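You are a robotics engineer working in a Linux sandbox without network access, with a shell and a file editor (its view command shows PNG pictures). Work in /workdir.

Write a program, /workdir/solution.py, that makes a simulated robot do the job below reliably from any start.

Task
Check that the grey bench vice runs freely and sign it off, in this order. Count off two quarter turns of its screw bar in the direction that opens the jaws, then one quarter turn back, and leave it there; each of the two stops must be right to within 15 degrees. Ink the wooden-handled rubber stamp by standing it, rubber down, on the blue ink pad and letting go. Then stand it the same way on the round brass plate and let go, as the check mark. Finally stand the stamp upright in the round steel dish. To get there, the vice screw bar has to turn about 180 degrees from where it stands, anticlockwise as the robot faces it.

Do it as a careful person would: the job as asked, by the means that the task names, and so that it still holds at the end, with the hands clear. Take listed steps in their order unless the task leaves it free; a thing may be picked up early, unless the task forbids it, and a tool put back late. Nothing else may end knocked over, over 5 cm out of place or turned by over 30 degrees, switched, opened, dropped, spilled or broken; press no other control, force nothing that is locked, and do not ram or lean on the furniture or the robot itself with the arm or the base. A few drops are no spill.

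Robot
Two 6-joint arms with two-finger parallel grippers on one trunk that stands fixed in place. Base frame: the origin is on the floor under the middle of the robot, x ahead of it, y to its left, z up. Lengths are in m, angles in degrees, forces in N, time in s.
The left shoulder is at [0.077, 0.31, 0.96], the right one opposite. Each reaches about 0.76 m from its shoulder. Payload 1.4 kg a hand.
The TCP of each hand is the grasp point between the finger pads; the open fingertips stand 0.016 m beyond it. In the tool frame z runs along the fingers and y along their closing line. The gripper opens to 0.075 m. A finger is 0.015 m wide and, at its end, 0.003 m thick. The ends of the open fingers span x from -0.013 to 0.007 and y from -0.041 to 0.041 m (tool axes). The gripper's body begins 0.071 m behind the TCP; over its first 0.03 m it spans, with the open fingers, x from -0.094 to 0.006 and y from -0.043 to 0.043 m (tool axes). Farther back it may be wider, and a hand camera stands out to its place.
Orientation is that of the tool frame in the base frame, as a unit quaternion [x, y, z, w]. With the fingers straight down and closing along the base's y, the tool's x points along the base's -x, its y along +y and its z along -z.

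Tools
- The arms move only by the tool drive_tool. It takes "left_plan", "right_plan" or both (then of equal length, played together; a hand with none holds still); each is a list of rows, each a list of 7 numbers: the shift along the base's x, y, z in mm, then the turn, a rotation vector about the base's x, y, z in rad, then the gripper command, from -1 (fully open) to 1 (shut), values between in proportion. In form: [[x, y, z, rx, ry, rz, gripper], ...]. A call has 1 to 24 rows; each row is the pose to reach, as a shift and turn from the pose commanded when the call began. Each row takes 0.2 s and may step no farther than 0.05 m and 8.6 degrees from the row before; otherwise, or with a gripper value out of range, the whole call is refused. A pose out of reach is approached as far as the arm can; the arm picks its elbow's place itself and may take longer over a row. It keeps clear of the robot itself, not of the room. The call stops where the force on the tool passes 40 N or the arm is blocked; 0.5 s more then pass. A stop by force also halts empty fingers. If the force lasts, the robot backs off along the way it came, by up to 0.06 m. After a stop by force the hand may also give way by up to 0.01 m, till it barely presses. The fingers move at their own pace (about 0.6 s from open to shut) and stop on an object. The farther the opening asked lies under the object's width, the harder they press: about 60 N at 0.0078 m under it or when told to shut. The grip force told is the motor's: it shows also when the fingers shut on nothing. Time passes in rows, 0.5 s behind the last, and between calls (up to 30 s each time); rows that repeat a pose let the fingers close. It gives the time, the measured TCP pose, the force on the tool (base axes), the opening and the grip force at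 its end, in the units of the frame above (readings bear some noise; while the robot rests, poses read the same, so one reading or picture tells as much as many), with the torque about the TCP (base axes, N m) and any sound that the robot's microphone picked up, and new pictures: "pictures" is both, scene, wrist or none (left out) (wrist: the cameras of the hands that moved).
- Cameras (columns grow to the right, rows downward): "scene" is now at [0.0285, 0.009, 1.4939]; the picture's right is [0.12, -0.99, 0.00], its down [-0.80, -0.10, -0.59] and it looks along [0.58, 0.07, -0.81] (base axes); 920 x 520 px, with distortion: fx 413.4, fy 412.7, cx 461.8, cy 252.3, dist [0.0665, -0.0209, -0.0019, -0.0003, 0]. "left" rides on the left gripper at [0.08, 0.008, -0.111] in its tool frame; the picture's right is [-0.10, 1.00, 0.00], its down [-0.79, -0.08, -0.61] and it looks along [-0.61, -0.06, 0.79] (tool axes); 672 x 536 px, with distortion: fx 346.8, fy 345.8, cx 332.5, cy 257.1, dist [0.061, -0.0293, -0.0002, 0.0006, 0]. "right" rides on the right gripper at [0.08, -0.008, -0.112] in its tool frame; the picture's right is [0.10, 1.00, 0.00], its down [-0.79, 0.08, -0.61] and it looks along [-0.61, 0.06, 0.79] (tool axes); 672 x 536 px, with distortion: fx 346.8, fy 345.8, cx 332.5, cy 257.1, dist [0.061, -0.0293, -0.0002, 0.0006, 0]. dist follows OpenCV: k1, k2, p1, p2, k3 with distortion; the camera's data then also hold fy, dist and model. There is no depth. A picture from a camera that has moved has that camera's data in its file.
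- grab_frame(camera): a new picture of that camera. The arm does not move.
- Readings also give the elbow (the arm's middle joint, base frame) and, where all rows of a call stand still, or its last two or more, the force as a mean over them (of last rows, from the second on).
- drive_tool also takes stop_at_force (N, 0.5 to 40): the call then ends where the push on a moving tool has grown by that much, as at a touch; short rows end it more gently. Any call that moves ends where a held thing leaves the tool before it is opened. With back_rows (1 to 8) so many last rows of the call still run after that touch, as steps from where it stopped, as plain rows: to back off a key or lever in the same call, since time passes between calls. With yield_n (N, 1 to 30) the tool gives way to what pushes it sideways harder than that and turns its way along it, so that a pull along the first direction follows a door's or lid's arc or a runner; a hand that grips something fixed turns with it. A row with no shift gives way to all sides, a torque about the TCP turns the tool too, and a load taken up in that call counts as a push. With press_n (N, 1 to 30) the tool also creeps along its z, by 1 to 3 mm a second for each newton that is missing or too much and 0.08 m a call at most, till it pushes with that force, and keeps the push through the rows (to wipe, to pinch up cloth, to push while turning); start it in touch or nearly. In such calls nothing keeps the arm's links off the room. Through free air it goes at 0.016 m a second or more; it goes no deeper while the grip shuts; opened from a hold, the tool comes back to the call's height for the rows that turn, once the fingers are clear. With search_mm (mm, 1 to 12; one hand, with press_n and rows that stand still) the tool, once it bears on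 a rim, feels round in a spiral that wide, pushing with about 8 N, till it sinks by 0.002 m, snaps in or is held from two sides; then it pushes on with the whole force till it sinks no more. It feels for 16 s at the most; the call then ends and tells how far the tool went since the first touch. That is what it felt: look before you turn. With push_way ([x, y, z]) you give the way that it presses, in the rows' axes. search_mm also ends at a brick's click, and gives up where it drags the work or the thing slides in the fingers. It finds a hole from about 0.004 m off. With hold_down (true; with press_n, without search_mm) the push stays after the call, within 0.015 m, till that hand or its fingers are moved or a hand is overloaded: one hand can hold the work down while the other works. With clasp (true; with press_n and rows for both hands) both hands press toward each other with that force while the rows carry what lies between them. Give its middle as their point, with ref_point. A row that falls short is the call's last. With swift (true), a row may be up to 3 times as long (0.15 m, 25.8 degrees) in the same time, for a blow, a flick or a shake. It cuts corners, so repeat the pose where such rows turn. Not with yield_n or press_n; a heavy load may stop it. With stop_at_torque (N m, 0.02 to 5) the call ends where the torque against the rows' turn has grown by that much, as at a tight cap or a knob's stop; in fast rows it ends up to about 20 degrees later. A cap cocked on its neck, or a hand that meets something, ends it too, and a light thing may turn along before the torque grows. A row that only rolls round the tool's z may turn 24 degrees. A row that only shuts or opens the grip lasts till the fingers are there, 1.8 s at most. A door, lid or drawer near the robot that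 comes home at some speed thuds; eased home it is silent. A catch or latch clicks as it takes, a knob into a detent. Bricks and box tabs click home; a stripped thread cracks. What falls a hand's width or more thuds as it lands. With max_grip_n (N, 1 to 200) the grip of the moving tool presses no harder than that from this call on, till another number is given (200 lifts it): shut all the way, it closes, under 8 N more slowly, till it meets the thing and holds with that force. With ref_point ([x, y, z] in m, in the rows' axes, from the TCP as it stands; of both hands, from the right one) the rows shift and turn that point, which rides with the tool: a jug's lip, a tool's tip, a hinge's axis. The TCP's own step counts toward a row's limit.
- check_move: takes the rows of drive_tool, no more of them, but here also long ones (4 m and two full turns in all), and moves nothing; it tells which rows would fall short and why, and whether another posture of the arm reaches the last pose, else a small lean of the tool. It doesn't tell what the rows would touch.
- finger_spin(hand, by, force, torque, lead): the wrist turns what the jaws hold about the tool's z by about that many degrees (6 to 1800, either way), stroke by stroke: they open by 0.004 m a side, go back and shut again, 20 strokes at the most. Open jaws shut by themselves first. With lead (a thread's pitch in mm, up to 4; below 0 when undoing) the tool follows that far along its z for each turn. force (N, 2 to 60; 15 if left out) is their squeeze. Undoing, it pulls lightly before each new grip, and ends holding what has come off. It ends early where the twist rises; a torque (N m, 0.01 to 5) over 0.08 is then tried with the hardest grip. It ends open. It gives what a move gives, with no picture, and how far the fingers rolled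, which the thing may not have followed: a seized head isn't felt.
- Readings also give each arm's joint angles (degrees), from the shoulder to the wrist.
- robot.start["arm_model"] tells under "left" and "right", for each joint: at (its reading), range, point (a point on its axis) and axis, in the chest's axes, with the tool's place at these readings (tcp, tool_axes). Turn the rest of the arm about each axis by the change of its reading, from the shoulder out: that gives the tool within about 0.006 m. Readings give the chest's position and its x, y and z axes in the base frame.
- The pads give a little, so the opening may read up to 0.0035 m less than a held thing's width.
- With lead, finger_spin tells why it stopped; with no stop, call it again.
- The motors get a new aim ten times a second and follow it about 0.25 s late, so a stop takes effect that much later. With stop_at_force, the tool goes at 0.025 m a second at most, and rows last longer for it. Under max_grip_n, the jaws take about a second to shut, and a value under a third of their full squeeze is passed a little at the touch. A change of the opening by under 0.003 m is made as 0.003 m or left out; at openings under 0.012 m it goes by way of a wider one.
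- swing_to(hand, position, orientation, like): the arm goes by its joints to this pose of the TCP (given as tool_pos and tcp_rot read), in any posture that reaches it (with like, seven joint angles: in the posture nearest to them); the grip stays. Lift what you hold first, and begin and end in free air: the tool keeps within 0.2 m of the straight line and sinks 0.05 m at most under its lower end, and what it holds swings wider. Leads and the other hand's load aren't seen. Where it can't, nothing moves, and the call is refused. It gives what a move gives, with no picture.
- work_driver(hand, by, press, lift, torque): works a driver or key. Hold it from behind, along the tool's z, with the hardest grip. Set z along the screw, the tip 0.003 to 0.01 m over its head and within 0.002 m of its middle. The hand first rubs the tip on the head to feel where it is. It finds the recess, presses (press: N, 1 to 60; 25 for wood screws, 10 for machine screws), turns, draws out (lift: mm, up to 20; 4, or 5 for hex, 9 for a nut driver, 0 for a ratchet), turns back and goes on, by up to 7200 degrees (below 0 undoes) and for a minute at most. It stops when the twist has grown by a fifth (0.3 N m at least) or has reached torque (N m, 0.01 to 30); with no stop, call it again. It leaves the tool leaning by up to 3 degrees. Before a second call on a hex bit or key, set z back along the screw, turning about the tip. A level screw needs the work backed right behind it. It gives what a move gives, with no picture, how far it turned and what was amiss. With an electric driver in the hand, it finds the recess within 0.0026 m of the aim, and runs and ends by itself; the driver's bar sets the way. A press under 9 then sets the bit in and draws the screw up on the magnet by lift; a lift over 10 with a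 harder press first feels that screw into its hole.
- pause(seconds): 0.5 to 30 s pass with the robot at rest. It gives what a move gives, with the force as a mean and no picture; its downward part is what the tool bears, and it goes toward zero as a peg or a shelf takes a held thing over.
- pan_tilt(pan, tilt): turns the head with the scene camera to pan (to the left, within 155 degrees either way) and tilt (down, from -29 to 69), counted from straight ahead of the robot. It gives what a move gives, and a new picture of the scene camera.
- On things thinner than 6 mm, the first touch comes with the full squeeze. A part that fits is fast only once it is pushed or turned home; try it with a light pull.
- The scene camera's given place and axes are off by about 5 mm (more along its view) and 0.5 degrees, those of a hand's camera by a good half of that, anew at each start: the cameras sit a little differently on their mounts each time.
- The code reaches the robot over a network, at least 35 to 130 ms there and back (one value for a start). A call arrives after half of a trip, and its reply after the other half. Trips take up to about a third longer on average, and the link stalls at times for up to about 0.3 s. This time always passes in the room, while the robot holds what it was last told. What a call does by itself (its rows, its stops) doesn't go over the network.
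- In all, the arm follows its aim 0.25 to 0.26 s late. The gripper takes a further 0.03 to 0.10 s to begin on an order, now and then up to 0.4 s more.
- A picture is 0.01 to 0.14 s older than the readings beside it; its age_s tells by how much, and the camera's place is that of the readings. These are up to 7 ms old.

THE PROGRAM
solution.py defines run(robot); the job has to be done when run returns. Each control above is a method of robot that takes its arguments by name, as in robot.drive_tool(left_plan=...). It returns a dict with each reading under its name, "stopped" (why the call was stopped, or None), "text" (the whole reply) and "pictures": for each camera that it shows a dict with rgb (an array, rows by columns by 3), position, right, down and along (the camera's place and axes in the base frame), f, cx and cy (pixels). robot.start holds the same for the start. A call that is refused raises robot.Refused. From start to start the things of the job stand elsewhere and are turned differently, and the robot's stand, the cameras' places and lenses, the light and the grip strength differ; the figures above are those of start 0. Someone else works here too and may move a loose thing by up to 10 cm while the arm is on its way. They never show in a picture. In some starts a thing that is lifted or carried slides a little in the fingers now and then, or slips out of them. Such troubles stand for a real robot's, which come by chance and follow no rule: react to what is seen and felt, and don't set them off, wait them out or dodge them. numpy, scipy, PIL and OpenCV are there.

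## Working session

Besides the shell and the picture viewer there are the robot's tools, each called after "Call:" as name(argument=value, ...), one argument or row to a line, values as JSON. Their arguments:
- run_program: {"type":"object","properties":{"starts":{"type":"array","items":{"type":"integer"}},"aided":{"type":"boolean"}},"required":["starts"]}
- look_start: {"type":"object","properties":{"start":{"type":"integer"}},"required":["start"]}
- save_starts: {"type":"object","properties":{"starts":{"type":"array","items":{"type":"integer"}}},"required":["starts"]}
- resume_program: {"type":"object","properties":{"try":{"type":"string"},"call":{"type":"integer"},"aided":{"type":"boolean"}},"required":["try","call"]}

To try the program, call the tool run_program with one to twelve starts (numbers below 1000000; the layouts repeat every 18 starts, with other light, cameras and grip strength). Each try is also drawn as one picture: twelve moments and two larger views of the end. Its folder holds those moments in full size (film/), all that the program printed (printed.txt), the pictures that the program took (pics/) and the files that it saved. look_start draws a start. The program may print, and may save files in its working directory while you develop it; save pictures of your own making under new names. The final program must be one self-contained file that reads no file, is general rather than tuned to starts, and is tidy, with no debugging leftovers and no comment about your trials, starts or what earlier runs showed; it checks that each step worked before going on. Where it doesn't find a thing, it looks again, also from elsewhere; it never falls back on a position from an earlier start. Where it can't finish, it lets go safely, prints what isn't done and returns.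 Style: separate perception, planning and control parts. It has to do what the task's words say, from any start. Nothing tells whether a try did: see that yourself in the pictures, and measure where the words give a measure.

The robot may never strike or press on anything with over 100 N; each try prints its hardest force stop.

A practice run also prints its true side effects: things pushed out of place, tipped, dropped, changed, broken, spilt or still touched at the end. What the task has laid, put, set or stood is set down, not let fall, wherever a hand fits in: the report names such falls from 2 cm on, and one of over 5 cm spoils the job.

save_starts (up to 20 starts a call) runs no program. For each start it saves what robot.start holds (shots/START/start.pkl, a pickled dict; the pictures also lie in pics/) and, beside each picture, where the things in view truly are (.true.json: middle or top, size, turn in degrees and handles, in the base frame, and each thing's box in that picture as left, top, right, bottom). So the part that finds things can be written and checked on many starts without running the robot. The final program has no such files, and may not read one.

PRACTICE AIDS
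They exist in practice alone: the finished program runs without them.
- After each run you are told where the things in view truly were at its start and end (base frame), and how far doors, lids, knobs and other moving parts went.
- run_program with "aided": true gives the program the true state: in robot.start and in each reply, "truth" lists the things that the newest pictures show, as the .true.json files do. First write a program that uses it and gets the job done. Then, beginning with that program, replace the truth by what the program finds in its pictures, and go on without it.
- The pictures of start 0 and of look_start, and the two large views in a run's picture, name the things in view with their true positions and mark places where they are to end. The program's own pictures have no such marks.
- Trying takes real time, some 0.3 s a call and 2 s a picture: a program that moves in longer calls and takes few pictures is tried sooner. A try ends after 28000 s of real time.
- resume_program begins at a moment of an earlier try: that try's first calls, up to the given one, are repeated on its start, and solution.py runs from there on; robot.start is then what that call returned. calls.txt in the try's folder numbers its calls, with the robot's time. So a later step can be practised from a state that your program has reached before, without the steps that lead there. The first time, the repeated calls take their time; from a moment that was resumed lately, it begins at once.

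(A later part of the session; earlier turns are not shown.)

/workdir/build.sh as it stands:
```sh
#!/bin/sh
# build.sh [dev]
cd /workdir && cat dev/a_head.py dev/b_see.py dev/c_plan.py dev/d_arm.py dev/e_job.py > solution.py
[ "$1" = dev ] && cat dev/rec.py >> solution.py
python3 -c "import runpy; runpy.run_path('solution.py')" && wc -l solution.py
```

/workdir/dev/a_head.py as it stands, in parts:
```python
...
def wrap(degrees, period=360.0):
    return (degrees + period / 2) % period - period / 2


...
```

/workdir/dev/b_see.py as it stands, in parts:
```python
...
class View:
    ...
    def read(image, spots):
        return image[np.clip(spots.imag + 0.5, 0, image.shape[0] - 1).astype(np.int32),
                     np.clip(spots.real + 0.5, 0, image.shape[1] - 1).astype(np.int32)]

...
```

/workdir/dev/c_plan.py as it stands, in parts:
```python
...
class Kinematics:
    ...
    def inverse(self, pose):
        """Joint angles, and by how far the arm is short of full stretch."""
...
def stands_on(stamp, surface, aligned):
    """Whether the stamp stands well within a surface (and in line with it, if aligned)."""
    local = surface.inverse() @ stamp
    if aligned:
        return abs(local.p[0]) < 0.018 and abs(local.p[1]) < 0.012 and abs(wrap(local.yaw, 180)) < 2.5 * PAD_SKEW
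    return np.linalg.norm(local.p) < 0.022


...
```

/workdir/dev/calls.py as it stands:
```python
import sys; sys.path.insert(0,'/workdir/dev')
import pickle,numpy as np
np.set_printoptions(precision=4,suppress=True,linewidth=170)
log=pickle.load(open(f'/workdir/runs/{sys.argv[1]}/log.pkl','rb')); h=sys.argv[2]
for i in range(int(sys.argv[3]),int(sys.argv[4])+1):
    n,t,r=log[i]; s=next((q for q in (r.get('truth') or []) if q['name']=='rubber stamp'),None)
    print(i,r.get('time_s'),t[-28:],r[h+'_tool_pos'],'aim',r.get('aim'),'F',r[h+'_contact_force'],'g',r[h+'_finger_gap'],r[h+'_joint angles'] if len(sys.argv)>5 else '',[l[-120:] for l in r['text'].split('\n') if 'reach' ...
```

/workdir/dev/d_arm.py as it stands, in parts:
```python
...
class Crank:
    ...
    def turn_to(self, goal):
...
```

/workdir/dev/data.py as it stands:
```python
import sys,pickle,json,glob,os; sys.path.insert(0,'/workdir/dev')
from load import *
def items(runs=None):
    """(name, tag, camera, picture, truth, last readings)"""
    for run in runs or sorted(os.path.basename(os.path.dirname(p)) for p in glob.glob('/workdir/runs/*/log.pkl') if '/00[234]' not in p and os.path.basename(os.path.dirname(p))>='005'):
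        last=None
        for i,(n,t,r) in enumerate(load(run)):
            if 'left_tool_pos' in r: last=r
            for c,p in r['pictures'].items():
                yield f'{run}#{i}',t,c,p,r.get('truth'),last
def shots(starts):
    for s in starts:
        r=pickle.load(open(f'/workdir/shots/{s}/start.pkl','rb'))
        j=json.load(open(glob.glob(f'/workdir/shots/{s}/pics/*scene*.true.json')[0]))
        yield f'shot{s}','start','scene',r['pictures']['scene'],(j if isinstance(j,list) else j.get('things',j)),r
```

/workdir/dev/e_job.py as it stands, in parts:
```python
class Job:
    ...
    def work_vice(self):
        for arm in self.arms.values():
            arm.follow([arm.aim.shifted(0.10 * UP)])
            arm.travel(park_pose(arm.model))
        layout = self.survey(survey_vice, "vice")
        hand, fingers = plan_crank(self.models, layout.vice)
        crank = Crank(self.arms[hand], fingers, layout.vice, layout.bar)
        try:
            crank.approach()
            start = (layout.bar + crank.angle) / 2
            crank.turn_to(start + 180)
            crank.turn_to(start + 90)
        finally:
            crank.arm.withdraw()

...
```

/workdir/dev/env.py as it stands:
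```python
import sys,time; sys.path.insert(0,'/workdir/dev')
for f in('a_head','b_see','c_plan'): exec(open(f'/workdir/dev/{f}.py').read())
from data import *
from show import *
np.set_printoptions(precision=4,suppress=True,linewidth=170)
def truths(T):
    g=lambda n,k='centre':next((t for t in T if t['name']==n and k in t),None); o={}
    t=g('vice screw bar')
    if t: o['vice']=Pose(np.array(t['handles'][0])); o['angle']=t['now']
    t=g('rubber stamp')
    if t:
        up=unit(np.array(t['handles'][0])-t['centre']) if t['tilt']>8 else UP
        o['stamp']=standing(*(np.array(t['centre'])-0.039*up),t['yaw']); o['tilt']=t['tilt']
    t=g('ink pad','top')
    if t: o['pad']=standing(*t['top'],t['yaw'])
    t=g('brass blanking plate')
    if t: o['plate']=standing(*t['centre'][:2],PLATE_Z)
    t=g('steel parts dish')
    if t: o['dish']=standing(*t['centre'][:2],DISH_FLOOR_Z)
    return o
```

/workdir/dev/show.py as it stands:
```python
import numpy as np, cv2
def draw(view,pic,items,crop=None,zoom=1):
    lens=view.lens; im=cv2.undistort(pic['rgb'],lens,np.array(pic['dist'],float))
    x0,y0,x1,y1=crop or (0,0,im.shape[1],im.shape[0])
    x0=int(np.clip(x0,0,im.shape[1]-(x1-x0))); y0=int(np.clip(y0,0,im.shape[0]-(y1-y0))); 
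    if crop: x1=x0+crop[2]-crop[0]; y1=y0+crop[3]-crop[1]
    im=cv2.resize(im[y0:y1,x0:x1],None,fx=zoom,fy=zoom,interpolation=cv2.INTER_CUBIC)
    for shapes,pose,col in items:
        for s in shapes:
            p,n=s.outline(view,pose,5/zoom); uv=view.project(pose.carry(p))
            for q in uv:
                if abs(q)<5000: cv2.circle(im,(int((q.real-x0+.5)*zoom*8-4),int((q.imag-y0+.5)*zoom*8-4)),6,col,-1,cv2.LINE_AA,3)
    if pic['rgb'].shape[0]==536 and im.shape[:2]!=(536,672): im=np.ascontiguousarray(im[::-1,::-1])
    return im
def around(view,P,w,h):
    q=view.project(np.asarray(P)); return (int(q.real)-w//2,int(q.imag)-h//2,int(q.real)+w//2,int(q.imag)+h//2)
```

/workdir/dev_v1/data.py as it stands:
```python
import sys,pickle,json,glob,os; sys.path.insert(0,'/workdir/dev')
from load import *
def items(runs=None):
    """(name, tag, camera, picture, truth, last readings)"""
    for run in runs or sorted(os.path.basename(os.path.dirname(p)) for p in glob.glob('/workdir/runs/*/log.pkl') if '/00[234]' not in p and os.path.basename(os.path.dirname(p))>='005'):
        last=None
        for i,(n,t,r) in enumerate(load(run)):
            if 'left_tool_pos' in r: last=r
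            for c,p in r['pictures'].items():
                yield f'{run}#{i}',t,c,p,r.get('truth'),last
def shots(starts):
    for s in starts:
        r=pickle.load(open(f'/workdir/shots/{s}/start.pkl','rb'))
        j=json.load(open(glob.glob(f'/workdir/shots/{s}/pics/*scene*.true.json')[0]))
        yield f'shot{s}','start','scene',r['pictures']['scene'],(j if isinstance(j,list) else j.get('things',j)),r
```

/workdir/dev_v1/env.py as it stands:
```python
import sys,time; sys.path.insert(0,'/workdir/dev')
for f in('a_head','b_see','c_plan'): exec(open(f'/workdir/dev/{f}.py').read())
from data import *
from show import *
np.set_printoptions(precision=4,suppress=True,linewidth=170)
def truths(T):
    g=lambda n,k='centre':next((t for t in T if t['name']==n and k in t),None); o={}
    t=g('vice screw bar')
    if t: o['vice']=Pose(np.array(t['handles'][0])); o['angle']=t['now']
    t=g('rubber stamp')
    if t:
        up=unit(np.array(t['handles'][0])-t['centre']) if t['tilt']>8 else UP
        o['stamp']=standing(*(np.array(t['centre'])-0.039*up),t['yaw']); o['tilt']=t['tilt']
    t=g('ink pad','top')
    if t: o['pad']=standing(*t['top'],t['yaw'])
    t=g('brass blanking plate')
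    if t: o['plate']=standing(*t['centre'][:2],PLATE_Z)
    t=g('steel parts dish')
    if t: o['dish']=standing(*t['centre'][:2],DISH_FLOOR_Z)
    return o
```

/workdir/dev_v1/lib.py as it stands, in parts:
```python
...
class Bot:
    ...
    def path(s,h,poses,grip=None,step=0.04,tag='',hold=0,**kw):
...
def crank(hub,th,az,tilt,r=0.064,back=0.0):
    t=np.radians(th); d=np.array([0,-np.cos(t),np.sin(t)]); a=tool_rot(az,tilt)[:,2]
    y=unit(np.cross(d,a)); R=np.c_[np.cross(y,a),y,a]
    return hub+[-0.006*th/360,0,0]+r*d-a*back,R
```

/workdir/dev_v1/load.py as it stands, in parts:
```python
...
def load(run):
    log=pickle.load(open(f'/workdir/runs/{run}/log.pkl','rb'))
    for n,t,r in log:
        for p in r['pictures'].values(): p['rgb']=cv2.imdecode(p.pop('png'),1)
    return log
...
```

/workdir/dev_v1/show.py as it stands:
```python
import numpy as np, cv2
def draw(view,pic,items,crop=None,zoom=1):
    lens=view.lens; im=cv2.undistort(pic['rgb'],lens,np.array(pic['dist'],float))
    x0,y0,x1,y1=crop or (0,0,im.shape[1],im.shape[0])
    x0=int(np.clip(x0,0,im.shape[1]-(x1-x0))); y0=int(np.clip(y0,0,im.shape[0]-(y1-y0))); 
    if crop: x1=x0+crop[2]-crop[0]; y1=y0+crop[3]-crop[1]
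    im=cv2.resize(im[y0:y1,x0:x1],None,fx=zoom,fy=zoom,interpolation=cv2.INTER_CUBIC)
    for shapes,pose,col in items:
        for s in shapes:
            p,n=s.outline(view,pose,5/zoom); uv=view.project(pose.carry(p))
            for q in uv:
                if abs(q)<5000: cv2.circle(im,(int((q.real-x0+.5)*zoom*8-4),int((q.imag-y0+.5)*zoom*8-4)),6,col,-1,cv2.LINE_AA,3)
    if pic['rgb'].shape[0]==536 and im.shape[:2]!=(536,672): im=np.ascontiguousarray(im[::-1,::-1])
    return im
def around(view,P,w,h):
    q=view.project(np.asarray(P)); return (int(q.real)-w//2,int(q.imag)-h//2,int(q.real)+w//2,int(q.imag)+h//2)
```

```bash
cd /workdir && for s in 19 21 33 34; do echo == $s; grep -E 'turn_to|approach|work_vice' runs/014_start$s/trace.txt | sed 's/TRUE//; s/, /,/g' | cut -c1-200; done
cat > dev/rep.py <<'E'
# compact report of runs (needs truth)
import sys,glob,pickle,re,os
exec(open('/workdir/dev/env.py').read())
for d in sorted(sum((glob.glob(f'/workdir/runs/{a}*') for a in sys.argv[1:]),[])):
    log=pickle.load(open(d+'/log.pkl','rb')); F=pickle.load(open(d+'/finds.pkl','rb')); out=os.path.basename(d)[4:]+':'; last=None; T={}; held=[]
    for n,t,r in log:
        if not r.get('truth') or not r['pictures']: continue
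        T.update(truths(r['truth']))
        if n=='pan_tilt' and 'stand_stamp' in t and 'stamp' in T:
            s=T['stamp']
            if last is not None and np.linalg.norm(s.p-last)>.003:
                k=min(('pad','plate','dish'),key=lambda k:np.linalg.norm(T[k].p-s.p) if k in T else 9); l=T[k].inverse()@s
                out+=f" {k}({1000*l.p[0]:.0f},{1000*l.p[1]:.0f}"+(f",{wrap(l.yaw,180):.0f}°)" if k=='pad' else ')') if np.linalg.norm(l.p)<.06 else ' bench'
                if T['tilt']>2: out+=f"TILT{T['tilt']}"
            last=s.p
        if 'set_down' in t and 'stamp' in T: held.append(T['tilt'])
    sc={}
    for f in F: sc.setdefault((f[1],f[0]),[]).append(f[6])
    lo={k:min([max(v) for (kk,i),v in sc.items() if kk==k],default=0) for k in('vice','stamp','pad','plate','dish')}
    tr=open(d+'/trace.txt').read()
    print(out,'| tilt',max(held,default=0),'| least',' '.join(f'{k[:2]}{v:.2f}' for k,v in lo.items()),'|',' '.join(m for m in re.findall(r'miss(\[[^\]]*\])',tr) if max(map(abs,eval(m)))>4),'| stops',tr.count('STOP'))
E
python3 dev/rep.py 013 014
```

```text
== 19
#5 t9.7 work_vice.survey  bar 0.0 | vice 0.58 0.327,0.166 | angle 80>4.0 lead 0.12 | vice 0.64 0.326,0.166 | angle 80>-1.7 lead 0.18 | angle -2>-1.8 lead 0.19
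#9 t21.0 approach.sight.look  bar 0.0 | angle -2>1.2 lead 0.50 | felt[ -5 -14   8] | gap 11.5 | lead 90:88 r72 x-1 g11.5 | lead 180:179 r77 x-3 g11.5
#19 t53.8 turn_to.sight.look  bar 178.4 | angle 179>178.2 lead 0.35 | felt[  0 -17   7] | gap 10.4 | lead 90:94 r64 x-5 g10.8 | lead 86:90 r64 x-5 g10.8
#28 t78.9 turn_to.sight.look  bar 86.6 | angle 90>84.6 lead 0.37 | felt[-10  -7  11]
== 21
#5 t9.4 work_vice.survey  bar 0.0 | vice 0.58 0.328,0.168 | angle 80>0.0 lead 0.21 | vice 0.65 0.328,0.167 | angle 80>-1.6 lead 0.20 | angle -2>-1.2 lead 0.21
#9 t21.2 approach.sight.look  bar 0.0 | angle -1>0.3 lead 0.44 | felt[ 5 -6  5] | gap 11.2 | lead 90:89 r63 x-6 g10.8 | lead 180:182 r65 x-9 g11.5
#19 t53.3 turn_to.sight.look  bar 174.2 | angle 182>175.1 lead 0.22 | angle 175>174.1 lead 0.26 | felt[-1 -2  4] | gap 11.5 | lead 90:93 r79 x7 g11.5 | lead 87:90 r80 x8 g11.2
#29 t79.6 turn_to.sight.look  bar 95.0 | angle 90>95.3 lead 0.32 | felt[-4 -4  3]
== 33
#5 t8.5 work_vice.survey  bar 0.0 | vice 0.58 0.335,0.202 | angle 80>3.3 lead 0.23 | vice 0.63 0.336,0.205 | angle 80>0.7 lead 0.26 | angle 3>2.2 lead 0.26
#8 t18.9 approach.sight.look  bar 0.0 | angle 2>0.5 lead 0.44 | felt[-17  -1   5] | gap 12.3 | lead 93:89 r77 x2 g12.3 | lead 181:182 r82 x1 g11.5
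#18 t51.2 turn_to.sight.look  bar 180.8 | angle 182>180.6 lead 0.47 | felt[-11  -9   2] | gap 10.3 | lead 91:98 r65 x-1 g10.5 | lead 85:91 r64 x-1 g10.5
#28 t75.0 turn_to.sight.look  bar 84.5 | angle 91>84.8 lead 0.28 | felt[-19   0   6]
== 34
#5 t8.8 work_vice.survey  bar 0.0 | vice 0.61 0.325,0.213 | angle 80>3.9 lead 0.19 | vice 0.66 0.324,0.210 | angle 80>1.1 lead 0.20 | angle 4>3.3 lead 0.21
#8 t19.1 approach.sight.look  bar 0.0 | angle 3>0.8 lead 0.38 | felt[-2  3 -5] | gap 12.2 | lead 94:85 r81 x-2 g12.4 | lead 182:179 r77 x1 g12.2 | lead 186:182 r76 x2 g12.2
#19 t51.5 turn_to.sight.look  bar 184.2 | angle 182>183.8 lead 0.51 | felt[-6  0 -6] | gap 12.3 | lead 92:95 r79 x3 g12.4 | lead 89:93 r79 x3 g12.4
#29 t76.9 turn_to.sight.look  bar 93.7 | angle 93>92.3 lead 0.24 | felt[-7  2 -5]
start14: bench pad(1,1,-1°) plate(0,-1) dish(1,-1) | tilt 4 | least vi0.54 st0.49 pa0.80 pl0.74 di0.83 | [1,1,5] | stops 1
start17: pad(-3,-2,4°) plate(5,-1) dish(1,-3) | tilt 2 | least vi0.47 st0.51 pa0.84 pl0.83 di0.84 |  | stops 1
start19: pad(1,-7,1°) pad(-1,1,-1°) plate(5,0) dish(2,-3) | tilt 4 | least vi0.51 st0.54 pa0.84 pl0.85 di0.80 | [5,2,3] [-2,-2,-5] | stops 0
start21: pad(1,-1,5°) plate(2,1) dish(-2,0) | tilt 3 | least vi0.55 st0.47 pa0.77 pl0.85 di0.77 |  | stops 0
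start24: pad(-10,1,4°) plate(2,2) dish(3,1) | tilt 1 | least vi0.51 st0.48 pa0.69 pl0.84 di0.79 |  | stops 0
start28: pad(3,-3,2°) plate(6,0) dish(0,-2) | tilt 2 | least vi0.57 st0.59 pa0.80 pl0.84 di0.72 | [0,0,-5] | stops 0
start29: pad(1,-4,4°) plate(4,4) dish(5,2) | tilt 2 | least vi0.52 st0.46 pa0.86 pl0.81 di0.79 |  | stops 0
start31: pad(-1,5,-2°) pad(-7,-7,-12°) plate(1,0) dish(2,1) | tilt 2 | least vi0.56 st0.45 pa0.79 pl0.87 di0.83 | [0,1,-5] | stops 0
start33: pad(-3,2,-1°) plate(4,2) dish(3,-1) | tilt 1 | least vi0.52 st0.61 pa0.81 pl0.80 di0.84 |  | stops 0
start34: pad(-3,-2,1°) plate(2,3) dish(1,2) | tilt 1 | least vi0.53 st0.62 pa0.87 pl0.87 di0.82 |  | stops 0
```

```bash
cd /workdir && python3 dev/calls.py 014_start19 left 19 27 j | cut -c1-200;  python3 dev/calls.py 014_start21 left 9 18 j | cut -c1-200; grep -A1 survey runs/014_start19/trace.txt | sed -n 4,12p | cut -c1-200; grep survey runs/014_start31/trace.txt | sed -n 2,4p | cut -c1-200
```

```text
19 53.8 turn_to.sight.look [0.2806, 0.2182, 0.9691] aim [0.281, 0.2179, 0.9713] F [-1.4, 0.9, -0.5] g 0.0403 [26.2, -40.6, 0.0, 141.8, 35.1, 101.3, 11.9] []
20 61.9 work_vice.turn_to.stroke [0.3015, 0.2216, 0.9362] aim [0.3015, 0.2212, 0.9347] F [-2.0, 0.8, 0.3] g 0.0403 [14.7, -42.2, 0.0, 153.7, 29.4, 99.8, 100.2] []
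21 64.2 turn_to.stroke.reach [0.3283, 0.2215, 0.905] aim [0.3268, 0.2211, 0.9027] F [-0.9, -1.8, 2.6] g 0.0403 [12.0, -30.7, 0.0, 157.1, 14.0, 97.6, 98.5] []
22 67.7 turn_to.stroke.set_fingers [0.3232, 0.2216, 0.899] aim [0.3268, 0.2211, 0.9027] F [-0.2, 0.3, 0.6] g 0.0104 [12.1, -30.4, 0.0, 157.5, 14.9, 97.5, 98.4] []
23 73.0 turn_to.stroke.lead [0.3197, 0.1526, 0.9637] aim [0.3253, 0.1479, 0.9758] F [-1.0, 4.1, -8.7] g 0.0108 [37.9, -14.1, 0.0, 124.8, 38.4, 113.0, 32.4] []
24 74.0 turn_to.stroke.lead [0.32, 0.1482, 0.9637] aim [0.3253, 0.1428, 0.9756] F [-0.9, 6.6, -7.3] g 0.0108 [39.7, -12.6, 0.0, 123.7, 38.6, 114.1, 27.6] []
25 75.6 turn_to.stroke.set_fingers [0.3222, 0.1455, 0.9689] aim [0.3253, 0.1428, 0.9756] F [2.1, 0.3, -2.6] g 0.0396 [40.0, -12.7, 0.0, 123.0, 38.4, 114.3, 26.6] []
26 76.9 work_vice.turn_to.stroke [0.299, 0.1481, 1.0016] aim [0.2996, 0.1477, 1.0065] F [1.0, 0.9, -3.5] g 0.0396 [42.4, -18.2, 0.0, 119.4, 47.9, 115.4, 34.2] []
27 78.1 work_vice.turn_to.sight [0.2811, 0.1637, 0.9835] aim [0.2813, 0.1643, 0.9824] F [0.8, -3.5, 2.0] g 0.0396 [39.7, -32.8, 0.0, 135.4, 35.2, 107.2, 17.7] []
9 21.2 approach.sight.look [0.2823, 0.1129, 0.9736] aim [0.2829, 0.1137, 0.9708] F [-0.7, 0.2, 1.1] g 0.04 [48.2, -24.3, 0.0, 133.3, 29.7, 109.7, 21.1] []
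10 28.9 work_vice.turn_to.stroke [0.3069, 0.091, 0.9308] aim [0.3082, 0.0883, 0.9307] F [-2.2, 6.0, -2.3] g 0.04 [60.8, 2.1, 0.0, 124.0, 32.1, 123.9, -35.2] []
11 31.1 turn_to.stroke.reach [0.3341, 0.0848, 0.902] aim [0.3354, 0.086, 0.8997] F [-0.6, 0.1, 1.8] g 0.04 [57.4, 8.2, 0.0, 125.6, 21.2, 123.4, -40.0] []
12 31.8 turn_to.stroke.reach [0.3349, 0.0893, 0.8991] aim [0.3352, 0.0897, 0.8977] F [-2.2, 1.3, 0.4] g 0.04 [56.6, 8.3, 0.0, 125.7, 21.6, 122.6, -40.1] []
13 34.8 turn_to.stroke.set_fingers [0.333, 0.09, 0.8965] aim [0.3352, 0.0897, 0.8977] F [-1.8, 0.0, 0.7] g 0.0112 [56.5, 8.3, 0.0, 125.8, 22.0, 121.8, -40.1] []
14 40.2 turn_to.stroke.lead [0.3252, 0.1609, 0.9608] aim [0.3314, 0.1613, 0.9737] F [2.0, -1.8, -5.3] g 0.0108 [35.4, -13.9, 0.0, 125.3, 37.2, 110.9, 27.4] []
15 45.6 turn_to.stroke.lead [0.3247, 0.2232, 0.8971] aim [0.3334, 0.2344, 0.9002] F [-0.7, -3.1, 2.8] g 0.0115 [8.2, -28.9, 0.0, 157.4, 13.4, 91.9, 93.1] []
16 47.2 turn_to.stroke.set_fingers [0.3328, 0.2311, 0.9001] aim [0.3334, 0.2344, 0.9002] F [-0.1, -1.5, 1.1] g 0.0403 [7.9, -28.9, 0.0, 157.6, 11.7, 94.5, 95.2] []
17 48.4 work_vice.turn_to.stroke [0.3075, 0.2345, 0.9226] aim [0.3078, 0.2343, 0.9274] F [0.7, 2.2, -4.4] g 0.0403 [8.7, -40.2, 0.0, 156.4, 24.6, 95.5, 98.0] []
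18 52.5 work_vice.turn_to.sight [0.2826, 0.2201, 0.9684] aim [0.2825, 0.22, 0.9706] F [0.8, 1.7, 0.3] g 0.0403 [24.8, -40.5, 0.0, 142.0, 34.5, 100.2, 11.2] []
#31 t90.8 stand_stamp.survey TRUE [0.621, -0.193, 0.889] yaw 84.0 tilt 0 z 0.85 | pad 0.92 0.548,0.011 y110 | plate 0.90 0.481,-0.162 | dish 0.74 0.472,-0.347 | stamp 0.86 0.615,-0.185 y81
  plan right tilt 45 head 5 to 0.548,0.011 yaw 111 final True
--
#57 t132.4 stand_stamp.survey TRUE [0.553, 0.009, 0.903] yaw 111.0 tilt 0 z 0.864 | pad 0.69 0.546,0.011 y110 | plate 0.90 0.481,-0.162 | dish 0.75 0.472,-0.347 | stamp 0.86 0.563,0.015 y114
  plan right tilt 45 head 35 to 0.546,0.011 yaw 109 final True
--
#79 t171.7 stand_stamp.survey TRUE [0.546, 0.005, 0.903] yaw 109.0 tilt 0 z 0.864 | pad 0.71 0.546,0.011 y111 | plate 0.90 0.481,-0.162 | dish 0.75 0.472,-0.347 | stamp 0.85 0.556,0.010 y106
#80 t174.1 stand_stamp.survey TRUE [0.546, 0.005, 0.903] yaw 109.0 tilt 0 z 0.864 | pad 0.71 0.546,0.011 y110 | plate 0.90 0.481,-0.162 | dish 0.75 0.472,-0.347 | stamp 0.83 0.555,0.010 y119
  plan right tilt 45 head 25 to 0.481,-0.162 yaw 119 final True
#31 t86.8 stand_stamp.survey TRUE [0.616, -0.096, 0.889] yaw -72.0 tilt 0 z 0.85 | pad 0.92 0.486,0.021 y120 | plate 0.84 0.504,-0.116 | dish 0.79 0.505,-0.300 | stamp 0.85 0.611,-0.097 y113
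#54 t125.4 stand_stamp.survey TRUE [0.492, 0.026, 0.903] yaw -63.0 tilt 0 z 0.864 | pad 0.71 0.484,0.020 y119 | plate 0.84 0.504,-0.116 | dish 0.79 0.505,-0.300 | stamp 0.86 0.500,0.025 y123
#77 t161.9 stand_stamp.survey TRUE [0.478, 0.026, 0.903] yaw -73.0 tilt 0 z 0.864 | pad 0.82 0.485,0.021 y118 | plate 0.84 0.504,-0.116 | dish 0.79 0.505,-0.300 | stamp 0.82 0.484,0.024 y115
```

```bash
cd /workdir && python3 - <<'E'
def sub(path, old, new):
    s=open(path).read(); assert s.count(old)==1,(path,old,s.count(old)); open(path,'w').write(s.replace(old,new))
sub('dev/c_plan.py','abs(local.p[0]) < 0.018 and abs(local.p[1]) < 0.012','abs(local.p[0]) < 0.022 and abs(local.p[1]) < 0.018')
sub('dev/e_job.py','''            start = (layout.bar + crank.angle) / 2
            crank.turn_to(start + 180)
            crank.turn_to(start + 90)
''','''            stop = 0.25 * layout.bar + 0.75 * crank.angle + 180
            crank.turn_to(stop)
            crank.turn_to((stop + crank.angle) / 2 - 90)
''')
E
./build.sh dev
```

```text
1175 solution.py
```

Call:
run_program(
  starts=[100,101,102,103,104,105,106,107,108,109,110,111],
  aided=true,
)

```text
start 100: the program ran to its end; ended at 218 s after 105 calls; force stops 0; side effects: none; picture: runs/015_start100/film.png
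truly, at the start (base frame, m): vice screw bar middle [0.325, 0.21, 0.896], turned to 0.0 degrees (shut 0.0, open 200.0); rubber stamp middle [0.632, -0.049, 0.889], turned 79.0 degrees; ink pad top [0.498, 0.054, 0.864], turned -89.0 degrees; brass blanking plate middle [0.475, -0.116, 0.854], turned -108.0 degrees; steel parts dish middle [0.489, -0.305, 0.871], turned -27.0 degrees; vice jaw middle [0.4, 0.21, 0.92], slid to 0.0 (shut 0.0, open 0.08); ink pad middle [0.534, 0.055, 0.858], turned -89.0 degrees; pipe stub middle [0.715, -0.34, 0.913], turned -90.0 degrees; pipe stub middle [0.715, -0.38, 0.913], turned -105.0 degrees; pipe stand middle [0.715, -0.4, 0.867], turned -90.0 degrees; pipe stub middle [0.715, -0.42, 0.913], turned -120.0 degrees; kitchen scale tare button middle [0.704, 0.125, 0.869], slid to -0.0 (shut 0.0, open 0.002); pipe stub middle [0.715, -0.46, 0.913], turned -135.0 degrees
truly, at the end (base frame, m): vice screw bar middle [0.323, 0.21, 0.896], turned to 90.4 degrees (shut 0.0, open 200.0); rubber stamp middle [0.489, -0.308, 0.903], turned 76.0 degrees; ink pad top [0.498, 0.055, 0.864], turned -89.0 degrees; brass blanking plate middle [0.475, -0.116, 0.854], turned -108.0 degrees; steel parts dish middle [0.489, -0.305, 0.871], turned -27.0 degrees; vice jaw middle [0.398, 0.21, 0.92], slid to 0.0015 (shut 0.0, open 0.08)
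truly, parts that move: vice screw bar turns from 0 (shut) to 200 (open) degrees: 0 at the start, 0 to 182.7 on the way, 90.4 at the end; vice jaw slides from 0 (shut) to 80 (open) mm: 0 at the start, 0 to 3 on the way, 1.5 at the end; kitchen scale tare button slides from 0 (shut) to 2 (open) mm: -0 at the start, -0 to -0 on the way, -0 at the end; outlet valve turns from 0 (shut) to 90 (open) degrees: 0 at the start, 0 to 0 on the way, 0 at the end
The vice is checked and signed off.

start 101: the program ran to its end; ended at 226 s after 110 calls; force stops 0; side effects: none; picture: runs/015_start101/film.png
truly, at the start (base frame, m): vice screw bar middle [0.325, 0.21, 0.896], turned to 0.0 degrees (shut 0.0, open 200.0); rubber stamp middle [0.589, -0.136, 0.889], turned 90.0 degrees; ink pad top [0.512, 0.047, 0.864], turned -65.0 degrees; brass blanking plate middle [0.499, -0.105, 0.854], turned 180.0 degrees; steel parts dish middle [0.554, -0.384, 0.871], turned 174.0 degrees; vice jaw middle [0.4, 0.21, 0.92], slid to 0.0 (shut 0.0, open 0.08); pipe stub middle [0.715, -0.34, 0.913], turned -90.0 degrees; pipe stub middle [0.715, -0.38, 0.913], turned -105.0 degrees; pipe stand middle [0.715, -0.4, 0.867], turned -90.0 degrees; pipe stub middle [0.715, -0.42, 0.913], turned -120.0 degrees; pipe stub middle [0.715, -0.46, 0.913], turned -135.0 degrees; blue test piece middle [0.75, -0.21, 0.921], turned -50.0 degrees; ink pad middle [0.545, 0.062, 0.858], turned -65.0 degrees; steel tray middle [0.75, -0.15, 0.862], turned -92.0 degrees; red test piece middle [0.75, -0.15, 0.921], turned -70.0 degrees; stop end middle [0.713, -0.553, 0.873], turned -90.0 degrees
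truly, at the end (base frame, m): vice screw bar middle [0.323, 0.21, 0.896], turned to 97.1 degrees (shut 0.0, open 200.0); rubber stamp middle [0.561, -0.38, 0.903], turned 110.0 degrees; ink pad top [0.512, 0.047, 0.864], turned -65.0 degrees; brass blanking plate middle [0.499, -0.105, 0.854], turned 180.0 degrees; steel parts dish middle [0.554, -0.384, 0.871], turned 174.0 degrees; vice jaw middle [0.398, 0.21, 0.92], slid to 0.0016 (shut 0.0, open 0.08)
truly, parts that move: vice screw bar turns from 0 (shut) to 200 (open) degrees: 0 at the start, 0 to 183.8 on the way, 97.1 at the end; vice jaw slides from 0 (shut) to 80 (open) mm: 0 at the start, 0 to 3.1 on the way, 1.6 at the end; kitchen scale tare button slides from 0 (shut) to 2 (open) mm: -0 at the start, -0 to -0 on the way, -0 at the end; crimper power switch turns from 0 (shut) to 60 (open) degrees: 0 at the start, 0 to 0 on the way, 0 at the end
Looking again: the stamp isn't where it was.
The vice is checked and signed off.

start 102: the program ran to its end; ended at 263 s after 103 calls; force stops 0; side effects: none; picture: runs/015_start102/film.png
truly, at the start (base frame, m): vice screw bar middle [0.325, 0.21, 0.896], turned to 0.0 degrees (shut 0.0, open 200.0); rubber stamp middle [0.618, -0.155, 0.889], turned 4.0 degrees; ink pad top [0.588, 0.064, 0.864], turned 132.0 degrees; brass blanking plate middle [0.496, -0.129, 0.854], turned 4.0 degrees; steel parts dish middle [0.477, -0.32, 0.871], turned 122.0 degrees; vice jaw middle [0.4, 0.21, 0.92], slid to 0.0 (shut 0.0, open 0.08); ink pad middle [0.561, 0.04, 0.858], turned 132.0 degrees; pipe stub middle [0.715, -0.34, 0.913], turned -90.0 degrees; pipe stub middle [0.715, -0.38, 0.913], turned -105.0 degrees; pipe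 stand middle [0.715, -0.4, 0.867], turned -90.0 degrees; pipe stub middle [0.715, -0.42, 0.913], turned -120.0 degrees; kitchen scale tare button middle [0.704, 0.125, 0.869], slid to -0.0 (shut 0.0, open 0.002); pipe stub middle [0.715, -0.46, 0.913], turned -135.0 degrees
truly, at the end (base frame, m): vice screw bar middle [0.323, 0.21, 0.896], turned to 88.9 degrees (shut 0.0, open 200.0); rubber stamp middle [0.586, -0.222, 0.889], turned -38.0 degrees; ink pad top [0.588, 0.064, 0.864], turned 132.0 degrees; brass blanking plate middle [0.496, -0.129, 0.854], turned 4.0 degrees; steel parts dish middle [0.477, -0.32, 0.871], turned 122.0 degrees; vice jaw middle [0.398, 0.21, 0.92], slid to 0.0015 (shut 0.0, open 0.08)
truly, parts that move: vice screw bar turns from 0 (shut) to 200 (open) degrees: 0 at the start, 0 to 181.4 on the way, 88.9 at the end; vice jaw slides from 0 (shut) to 80 (open) mm: 0 at the start, 0 to 3 on the way, 1.5 at the end; kitchen scale tare button slides from 0 (shut) to 2 (open) mm: -0 at the start, -0 to -0 on the way, -0 at the end; crimper power switch turns from 0 (shut) to 60 (open) degrees: 0 at the start, 0 to 0 on the way, 0 at the end
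Looking again: the stamp isn't where it was.
Looking again: the stamp isn't where it was.
Looking again: the stamp isn't where it was.
Looking again: the stamp isn't where it was.
Looking again: the stamp isn't where it was.
Looking again: the stamp isn't where it was.
Stopped: the stamp doesn't come to stand on the pad. Not done: inking the stamp, stamping the plate, standing the stamp in the dish.

start 103: the program ran to its end; ended at 206 s after 104 calls; force stops 0; side effects: none; picture: runs/015_start103/film.png
truly, at the start (base frame, m): vice screw bar middle [0.325, 0.21, 0.896], turned to 0.0 degrees (shut 0.0, open 200.0); rubber stamp middle [0.616, -0.096, 0.889], turned -72.0 degrees; ink pad top [0.488, 0.023, 0.864], turned -61.0 degrees; brass blanking plate middle [0.503, -0.113, 0.854], turned -92.0 degrees; steel parts dish middle [0.503, -0.294, 0.871], turned 74.0 degrees; vice jaw middle [0.4, 0.21, 0.92], slid to 0.0 (shut 0.0, open 0.08); pipe stub middle [0.715, -0.34, 0.913], turned -90.0 degrees; pipe stub middle [0.715, -0.38, 0.913], turned -105.0 degrees; pipe stand middle [0.715, -0.4, 0.867], turned -90.0 degrees; pipe stub middle [0.715, -0.42, 0.913], turned -120.0 degrees; ink pad middle [0.52, 0.04, 0.858], turned -61.0 degrees; pipe stub middle [0.715, -0.46, 0.913], turned -135.0 degrees; blue test piece middle [0.75, -0.21, 0.921], turned -50.0 degrees; steel tray middle [0.75, -0.15, 0.862], turned -92.0 degrees; red test piece middle [0.75, -0.15, 0.921], turned -70.0 degrees; stop end middle [0.713, -0.553, 0.873], turned -90.0 degrees
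truly, at the end (base frame, m): vice screw bar middle [0.323, 0.21, 0.896], turned to 91.8 degrees (shut 0.0, open 200.0); rubber stamp middle [0.502, -0.293, 0.903], turned -66.0 degrees; ink pad top [0.488, 0.023, 0.864], turned -61.0 degrees; brass blanking plate middle [0.503, -0.113, 0.854], turned -92.0 degrees; steel parts dish middle [0.503, -0.294, 0.871], turned 74.0 degrees; vice jaw middle [0.398, 0.21, 0.92], slid to 0.0015 (shut 0.0, open 0.08)
truly, parts that move: vice screw bar turns from 0 (shut) to 200 (open) degrees: 0 at the start, 0 to 178.8 on the way, 91.8 at the end; vice jaw slides from 0 (shut) to 80 (open) mm: 0 at the start, 0 to 3 on the way, 1.5 at the end; kitchen scale tare button slides from 0 (shut) to 2 (open) mm: -0 at the start, -0 to -0 on the way, -0 at the end
The vice is checked and signed off.

start 104: the program ran to its end; ended at 248 s after 129 calls; force stops 0; side effects: none; picture: runs/015_start104/film.png
truly, at the start (base frame, m): vice screw bar middle [0.375, 0.26, 0.896], turned to 0.0 degrees (shut 0.0, open 200.0); rubber stamp middle [0.662, -0.05, 0.889], turned -50.0 degrees; ink pad top [0.642, 0.076, 0.864], turned 48.0 degrees; brass blanking plate middle [0.497, -0.078, 0.854], turned 177.0 degrees; steel parts dish middle [0.569, -0.239, 0.871], turned -9.0 degrees; vice jaw middle [0.45, 0.26, 0.92], slid to 0.0 (shut 0.0, open 0.08); pipe stub middle [0.765, -0.29, 0.913], turned -90.0 degrees; pipe stub middle [0.765, -0.33, 0.913], turned -105.0 degrees; pipe stand middle [0.765, -0.35, 0.867], turned -90.0 degrees; pipe stub middle [0.765, -0.37, 0.913], turned -120.0 degrees; pipe stub middle [0.765, -0.41, 0.913], turned -135.0 degrees; stop end middle [0.763, -0.503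, 0.873], turned -90.0 degrees; blue test piece middle [0.8, -0.16, 0.921], turned -50.0 degrees; stop end middle [0.766, -0.541, 0.873], turned -50.0 degrees; stop end tray middle [0.765, -0.56, 0.858], turned -88.0 degrees
truly, at the end (base frame, m): vice screw bar middle [0.373, 0.26, 0.896], turned to 92.7 degrees (shut 0.0, open 200.0); rubber stamp middle [0.57, -0.241, 0.903], turned -158.0 degrees; ink pad top [0.642, 0.076, 0.864], turned 48.0 degrees; brass blanking plate middle [0.497, -0.078, 0.854], turned 177.0 degrees; steel parts dish middle [0.569, -0.239, 0.871], turned -9.0 degrees; vice jaw middle [0.448, 0.26, 0.92], slid to 0.0015 (shut 0.0, open 0.08)
truly, parts that move: vice screw bar turns from 0 (shut) to 200 (open) degrees: 0 at the start, 0 to 182.9 on the way, 92.7 at the end; vice jaw slides from 0 (shut) to 80 (open) mm: 0 at the start, 0 to 3 on the way, 1.5 at the end; kitchen scale tare button slides from 0 (shut) to 2 (open) mm: -0 at the start, -0 to -0 on the way, -0 at the end; outlet valve turns from 0 (shut) to 90 (open) degrees: 0 at the start, 0 to 0 on the way, 0 at the end
The vice is checked and signed off.

start 105: the program ran to its end; ended at 205 s after 100 calls; force stops 0; side effects: none; picture: runs/015_start105/film.png
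truly, at the start (base frame, m): vice screw bar middle [0.325, 0.21, 0.896], turned to 0.0 degrees (shut 0.0, open 200.0); rubber stamp middle [0.62, -0.084, 0.889], turned 64.0 degrees; ink pad top [0.539, 0.005, 0.864], turned 87.0 degrees; brass blanking plate middle [0.487, -0.137, 0.854], turned 93.0 degrees; steel parts dish middle [0.52, -0.321, 0.871], turned 135.0 degrees; vice jaw middle [0.4, 0.21, 0.92], slid to 0.0 (shut 0.0, open 0.08); pipe stub middle [0.715, -0.34, 0.913], turned -90.0 degrees; pipe stub middle [0.715, -0.38, 0.913], turned -105.0 degrees; ink pad middle [0.503, 0.007, 0.858], turned 87.0 degrees; pipe stand middle [0.715, -0.4, 0.867], turned -90.0 degrees; pipe stub middle [0.715, -0.42, 0.913], turned -120.0 degrees; pipe stub middle [0.715, -0.46, 0.913], turned -135.0 degrees; blue test piece middle [0.75, -0.21, 0.921], turned -50.0 degrees; steel tray middle [0.75, -0.15, 0.862], turned -92.0 degrees; red test piece middle [0.75, -0.15, 0.921], turned -70.0 degrees; stop end middle [0.713, -0.553, 0.873], turned -90.0 degrees
truly, at the end (base frame, m): vice screw bar middle [0.323, 0.21, 0.896], turned to 95.7 degrees (shut 0.0, open 200.0); rubber stamp middle [0.522, -0.32, 0.903], turned 91.0 degrees; ink pad top [0.539, 0.005, 0.864], turned 87.0 degrees; brass blanking plate middle [0.487, -0.137, 0.854], turned 93.0 degrees; steel parts dish middle [0.52, -0.321, 0.871], turned 135.0 degrees; vice jaw middle [0.398, 0.21, 0.92], slid to 0.0016 (shut 0.0, open 0.08)
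truly, parts that move: vice screw bar turns from 0 (shut) to 200 (open) degrees: 0 at the start, 0 to 184.3 on the way, 95.7 at the end; vice jaw slides from 0 (shut) to 80 (open) mm: 0 at the start, 0 to 3.1 on the way, 1.6 at the end; kitchen scale tare button slides from 0 (shut) to 2 (open) mm: -0 at the start, -0 to -0 on the way, -0 at the end
The vice is checked and signed off.

start 106: the program ran to its end; ended at 205 s after 105 calls; force stops 0; side effects: none; picture: runs/015_start106/film.png
truly, at the start (base frame, m): vice screw bar middle [0.325, 0.21, 0.896], turned to 0.0 degrees (shut 0.0, open 200.0); rubber stamp middle [0.583, -0.124, 0.889], turned 77.0 degrees; ink pad top [0.48, 0.025, 0.864], turned -75.0 degrees; brass blanking plate middle [0.46, -0.12, 0.854], turned -90.0 degrees; steel parts dish middle [0.478, -0.273, 0.871], turned 166.0 degrees; vice jaw middle [0.4, 0.21, 0.92], slid to 0.0 (shut 0.0, open 0.08); ink pad middle [0.515, 0.034, 0.858], turned -75.0 degrees; pipe stub middle [0.715, -0.34, 0.913], turned -90.0 degrees; pipe stub middle [0.715, -0.38, 0.913], turned -105.0 degrees; pipe stand middle [0.715, -0.4, 0.867], turned -90.0 degrees; pipe stub middle [0.715, -0.42, 0.913], turned -120.0 degrees; kitchen scale tare button middle [0.704, 0.125, 0.869], slid to -0.0 (shut 0.0, open 0.002); pipe stub middle [0.715, -0.46, 0.913], turned -135.0 degrees
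truly, at the end (base frame, m): vice screw bar middle [0.323, 0.21, 0.896], turned to 93.1 degrees (shut 0.0, open 200.0); rubber stamp middle [0.479, -0.273, 0.903], turned 109.0 degrees; ink pad top [0.48, 0.025, 0.864], turned -75.0 degrees; brass blanking plate middle [0.46, -0.12, 0.854], turned -90.0 degrees; steel parts dish middle [0.478, -0.273, 0.871], turned 166.0 degrees; vice jaw middle [0.398, 0.21, 0.92], slid to 0.0016 (shut 0.0, open 0.08)
truly, parts that move: vice screw bar turns from 0 (shut) to 200 (open) degrees: 0 at the start, 0 to 183.5 on the way, 93.1 at the end; vice jaw slides from 0 (shut) to 80 (open) mm: 0 at the start, 0 to 3.1 on the way, 1.6 at the end; kitchen scale tare button slides from 0 (shut) to 2 (open) mm: -0 at the start, -0 to -0 on the way, -0 at the end
The vice is checked and signed off.

start 107: the program ran to its end; ended at 220 s after 112 calls; force stops 0; side effects: none; picture: runs/015_start107/film.png
truly, at the start (base frame, m): vice screw bar middle [0.325, 0.21, 0.896], turned to 0.0 degrees (shut 0.0, open 200.0); rubber stamp middle [0.612, -0.06, 0.889], turned -174.0 degrees; ink pad top [0.431, 0.017, 0.864], turned -64.0 degrees; brass blanking plate middle [0.449, -0.152, 0.854], turned 57.0 degrees; steel parts dish middle [0.576, -0.331, 0.871], turned 92.0 degrees; vice jaw middle [0.4, 0.21, 0.92], slid to 0.0 (shut 0.0, open 0.08); pipe stub middle [0.715, -0.34, 0.913], turned -90.0 degrees; pipe stub middle [0.715, -0.38, 0.913], turned -105.0 degrees; ink pad middle [0.464, 0.033, 0.858], turned -64.0 degrees; pipe stand middle [0.715, -0.4, 0.867], turned -90.0 degrees; pipe stub middle [0.715, -0.42, 0.913], turned -120.0 degrees; pipe stub middle [0.715, -0.46, 0.913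], turned -135.0 degrees; blue test piece middle [0.75, -0.21, 0.921], turned -50.0 degrees; steel tray middle [0.75, -0.15, 0.862], turned -92.0 degrees; red test piece middle [0.75, -0.15, 0.921], turned -70.0 degrees; stop end middle [0.713, -0.553, 0.873], turned -90.0 degrees
truly, at the end (base frame, m): vice screw bar middle [0.323, 0.21, 0.896], turned to 93.0 degrees (shut 0.0, open 200.0); rubber stamp middle [0.579, -0.334, 0.903], turned 121.0 degrees; ink pad top [0.431, 0.017, 0.864], turned -64.0 degrees; brass blanking plate middle [0.449, -0.152, 0.854], turned 57.0 degrees; steel parts dish middle [0.576, -0.331, 0.871], turned 92.0 degrees; vice jaw middle [0.398, 0.21, 0.92], slid to 0.0015 (shut 0.0, open 0.08)
truly, parts that move: vice screw bar turns from 0 (shut) to 200 (open) degrees: 0 at the start, 0 to 177.5 on the way, 93 at the end; vice jaw slides from 0 (shut) to 80 (open) mm: 0 at the start, 0 to 3 on the way, 1.5 at the end; kitchen scale tare button slides from 0 (shut) to 2 (open) mm: -0 at the start, -0 to -0 on the way, -0 at the end; crimper power switch turns from 0 (shut) to 60 (open) degrees: 0 at the start, 0 to 0 on the way, 0 at the end
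The vice is checked and signed off.

start 108: the program ran to its end; ended at 215 s after 102 calls; force stops 0; side effects: none; picture: runs/015_start108/film.png
truly, at the start (base frame, m): vice screw bar middle [0.375, 0.26, 0.896], turned to -0.0 degrees (shut 0.0, open 200.0); rubber stamp middle [0.65, -0.152, 0.889], turned 17.0 degrees; ink pad top [0.553, 0.05, 0.864], turned -89.0 degrees; brass blanking plate middle [0.532, -0.162, 0.854], turned -84.0 degrees; steel parts dish middle [0.573, -0.347, 0.871], turned 150.0 degrees; vice jaw middle [0.45, 0.26, 0.92], slid to -0.0 (shut 0.0, open 0.08); pipe stub middle [0.765, -0.29, 0.913], turned -90.0 degrees; pipe stub middle [0.765, -0.33, 0.913], turned -105.0 degrees; pipe stand middle [0.765, -0.35, 0.867], turned -90.0 degrees; pipe stub middle [0.765, -0.37, 0.913], turned -120.0 degrees; pipe stub middle [0.765, -0.41, 0.913], turned -135.0 degrees; ink pad middle [0.589, 0.051, 0.858], turned -89.0 degrees; stop end middle [0.763, -0.503, 0.873], turned -90.0 degrees; blue test piece middle [0.8, -0.16, 0.921], turned -50.0 degrees; stop end middle [0.766, -0.541, 0.873], turned -50.0 degrees
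truly, at the end (base frame, m): vice screw bar middle [0.373, 0.26, 0.896], turned to 92.9 degrees (shut 0.0, open 200.0); rubber stamp middle [0.575, -0.347, 0.903], turned 80.0 degrees; ink pad top [0.553, 0.05, 0.864], turned -89.0 degrees; brass blanking plate middle [0.532, -0.162, 0.854], turned -84.0 degrees; steel parts dish middle [0.573, -0.347, 0.871], turned 150.0 degrees; vice jaw middle [0.448, 0.26, 0.92], slid to 0.0015 (shut 0.0, open 0.08)
truly, parts that move: vice screw bar turns from 0 (shut) to 200 (open) degrees: -0 at the start, -0 to 183.4 on the way, 92.9 at the end; vice jaw slides from 0 (shut) to 80 (open) mm: -0 at the start, -0 to 3.1 on the way, 1.5 at the end; kitchen scale tare button slides from 0 (shut) to 2 (open) mm: -0 at the start, -0 to -0 on the way, -0 at the end; crimper power switch turns from 0 (shut) to 60 (open) degrees: 0 at the start, 0 to 0 on the way, 0 at the end
The vice is checked and signed off.

start 109: the program ran to its end; ended at 223 s after 120 calls; force stops 0; side effects: none; picture: runs/015_start109/film.png
truly, at the start (base frame, m): vice screw bar middle [0.325, 0.16, 0.896], turned to 0.0 degrees (shut 0.0, open 200.0); rubber stamp middle [0.621, -0.193, 0.889], turned 84.0 degrees; ink pad top [0.547, 0.006, 0.864], turned 110.0 degrees; brass blanking plate middle [0.48, -0.168, 0.854], turned -161.0 degrees; steel parts dish middle [0.471, -0.353, 0.871], turned 65.0 degrees; vice jaw middle [0.4, 0.16, 0.92], slid to 0.0 (shut 0.0, open 0.08); ink pad middle [0.513, -0.007, 0.858], turned 110.0 degrees; kitchen scale tare button middle [0.704, 0.075, 0.869], slid to -0.0 (shut 0.0, open 0.002); pipe stub middle [0.715, -0.39, 0.913], turned -90.0 degrees; kitchen scale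 middle [0.79, 0.13, 0.859], turned -90.0 degrees; pipe stub middle [0.715, -0.43, 0.913], turned -105.0 degrees; pipe stand middle [0.715, -0.45, 0.867], turned -90.0 degrees; pipe stub middle [0.715, -0.47, 0.913], turned -120.0 degrees; blue test piece middle [0.75, -0.26, 0.921], turned -50.0 degrees
truly, at the end (base frame, m): vice screw bar middle [0.323, 0.16, 0.896], turned to 90.1 degrees (shut 0.0, open 200.0); rubber stamp middle [0.471, -0.352, 0.903], turned 115.0 degrees; ink pad top [0.547, 0.006, 0.864], turned 110.0 degrees; brass blanking plate middle [0.48, -0.168, 0.854], turned -161.0 degrees; steel parts dish middle [0.471, -0.353, 0.871], turned 65.0 degrees; vice jaw middle [0.398, 0.16, 0.92], slid to 0.0015 (shut 0.0, open 0.08)
truly, parts that move: vice screw bar turns from 0 (shut) to 200 (open) degrees: 0 at the start, 0 to 178.8 on the way, 90.1 at the end; vice jaw slides from 0 (shut) to 80 (open) mm: 0 at the start, 0 to 3 on the way, 1.5 at the end; kitchen scale tare button slides from 0 (shut) to 2 (open) mm: -0 at the start, -0 to -0 on the way, -0 at the end
The vice is checked and signed off.

start 110: the program ran to its end; ended at 281 s after 143 calls; force stops 0; side effects: none; picture: runs/015_start110/film.png
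truly, at the start (base frame, m): vice screw bar middle [0.375, 0.21, 0.896], turned to -0.0 degrees (shut 0.0, open 200.0); rubber stamp middle [0.654, -0.11, 0.889], turned 178.0 degrees; ink pad top [0.524, 0.037, 0.864], turned -63.0 degrees; brass blanking plate middle [0.482, -0.108, 0.854], turned 167.0 degrees; steel parts dish middle [0.591, -0.286, 0.871], turned 77.0 degrees; vice jaw middle [0.45, 0.21, 0.92], slid to -0.0 (shut 0.0, open 0.08); pipe stub middle [0.765, -0.34, 0.913], turned -90.0 degrees; ink pad middle [0.556, 0.054, 0.858], turned -63.0 degrees; pipe stub middle [0.765, -0.38, 0.913], turned -105.0 degrees; pipe stand middle [0.765, -0.4, 0.867], turned -90.0 degrees; pipe stub middle [0.765, -0.42, 0.913], turned -120.0 degrees; pipe stub middle [0.765, -0.46, 0.913], turned -135.0 degrees; blue test piece middle [0.8, -0.21, 0.921], turned -50.0 degrees; steel tray middle [0.8, -0.15, 0.862], turned -92.0 degrees; red test piece middle [0.8, -0.15, 0.921], turned -70.0 degrees; stop end middle [0.763, -0.553, 0.873], turned -90.0 degrees
truly, at the end (base frame, m): vice screw bar middle [0.373, 0.21, 0.896], turned to 92.4 degrees (shut 0.0, open 200.0); rubber stamp middle [0.595, -0.29, 0.903], turned 106.0 degrees; ink pad top [0.524, 0.037, 0.864], turned -63.0 degrees; brass blanking plate middle [0.482, -0.108, 0.854], turned 167.0 degrees; steel parts dish middle [0.591, -0.286, 0.871], turned 77.0 degrees; vice jaw middle [0.448, 0.21, 0.92], slid to 0.0015 (shut 0.0, open 0.08)
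truly, parts that move: vice screw bar turns from 0 (shut) to 200 (open) degrees: -0 at the start, -0 to 183.3 on the way, 92.4 at the end; vice jaw slides from 0 (shut) to 80 (open) mm: -0 at the start, -0 to 3.1 on the way, 1.5 at the end; kitchen scale tare button slides from 0 (shut) to 2 (open) mm: -0 at the start, -0 to -0 on the way, -0 at the end; crimper power switch turns from 0 (shut) to 60 (open) degrees: 0 at the start, 0 to 0 on the way, 0 at the end
The vice is checked and signed off.

start 111: the program ran to its end; ended at 216 s after 107 calls; force stops 0; side effects: none; picture: runs/015_start111/film.png
truly, at the start (base frame, m): vice screw bar middle [0.325, 0.16, 0.896], turned to 0.0 degrees (shut 0.0, open 200.0); rubber stamp middle [0.608, -0.16, 0.889], turned -152.0 degrees; ink pad top [0.485, 0.011, 0.864], turned -81.0 degrees; brass blanking plate middle [0.486, -0.157, 0.854], turned -117.0 degrees; steel parts dish middle [0.489, -0.361, 0.871], turned 110.0 degrees; vice jaw middle [0.4, 0.16, 0.92], slid to 0.0 (shut 0.0, open 0.08); ink pad middle [0.521, 0.017, 0.858], turned -81.0 degrees; kitchen scale tare button middle [0.704, 0.075, 0.869], slid to -0.0 (shut 0.0, open 0.002); pipe stub middle [0.715, -0.39, 0.913], turned -90.0 degrees; kitchen scale middle [0.79, 0.13, 0.859], turned -90.0 degrees; pipe stub middle [0.715, -0.43, 0.913], turned -105.0 degrees; pipe stand middle [0.715, -0.45, 0.867], turned -90.0 degrees; pipe stub middle [0.715, -0.47, 0.913], turned -120.0 degrees; blue test piece middle [0.75, -0.26, 0.921], turned -50.0 degrees
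truly, at the end (base frame, m): vice screw bar middle [0.323, 0.16, 0.896], turned to 89.1 degrees (shut 0.0, open 200.0); rubber stamp middle [0.489, -0.361, 0.903], turned -108.0 degrees; ink pad top [0.485, 0.011, 0.864], turned -81.0 degrees; brass blanking plate middle [0.486, -0.157, 0.854], turned -117.0 degrees; steel parts dish middle [0.489, -0.361, 0.871], turned 110.0 degrees; vice jaw middle [0.398, 0.16, 0.92], slid to 0.0015 (shut 0.0, open 0.08)
truly, parts that move: vice screw bar turns from 0 (shut) to 200 (open) degrees: 0 at the start, 0 to 176.7 on the way, 89.1 at the end; vice jaw slides from 0 (shut) to 80 (open) mm: 0 at the start, 0 to 2.9 on the way, 1.5 at the end; kitchen scale tare button slides from 0 (shut) to 2 (open) mm: -0 at the start, -0 to -0 on the way, -0 at the end
The vice is checked and signed off.
```

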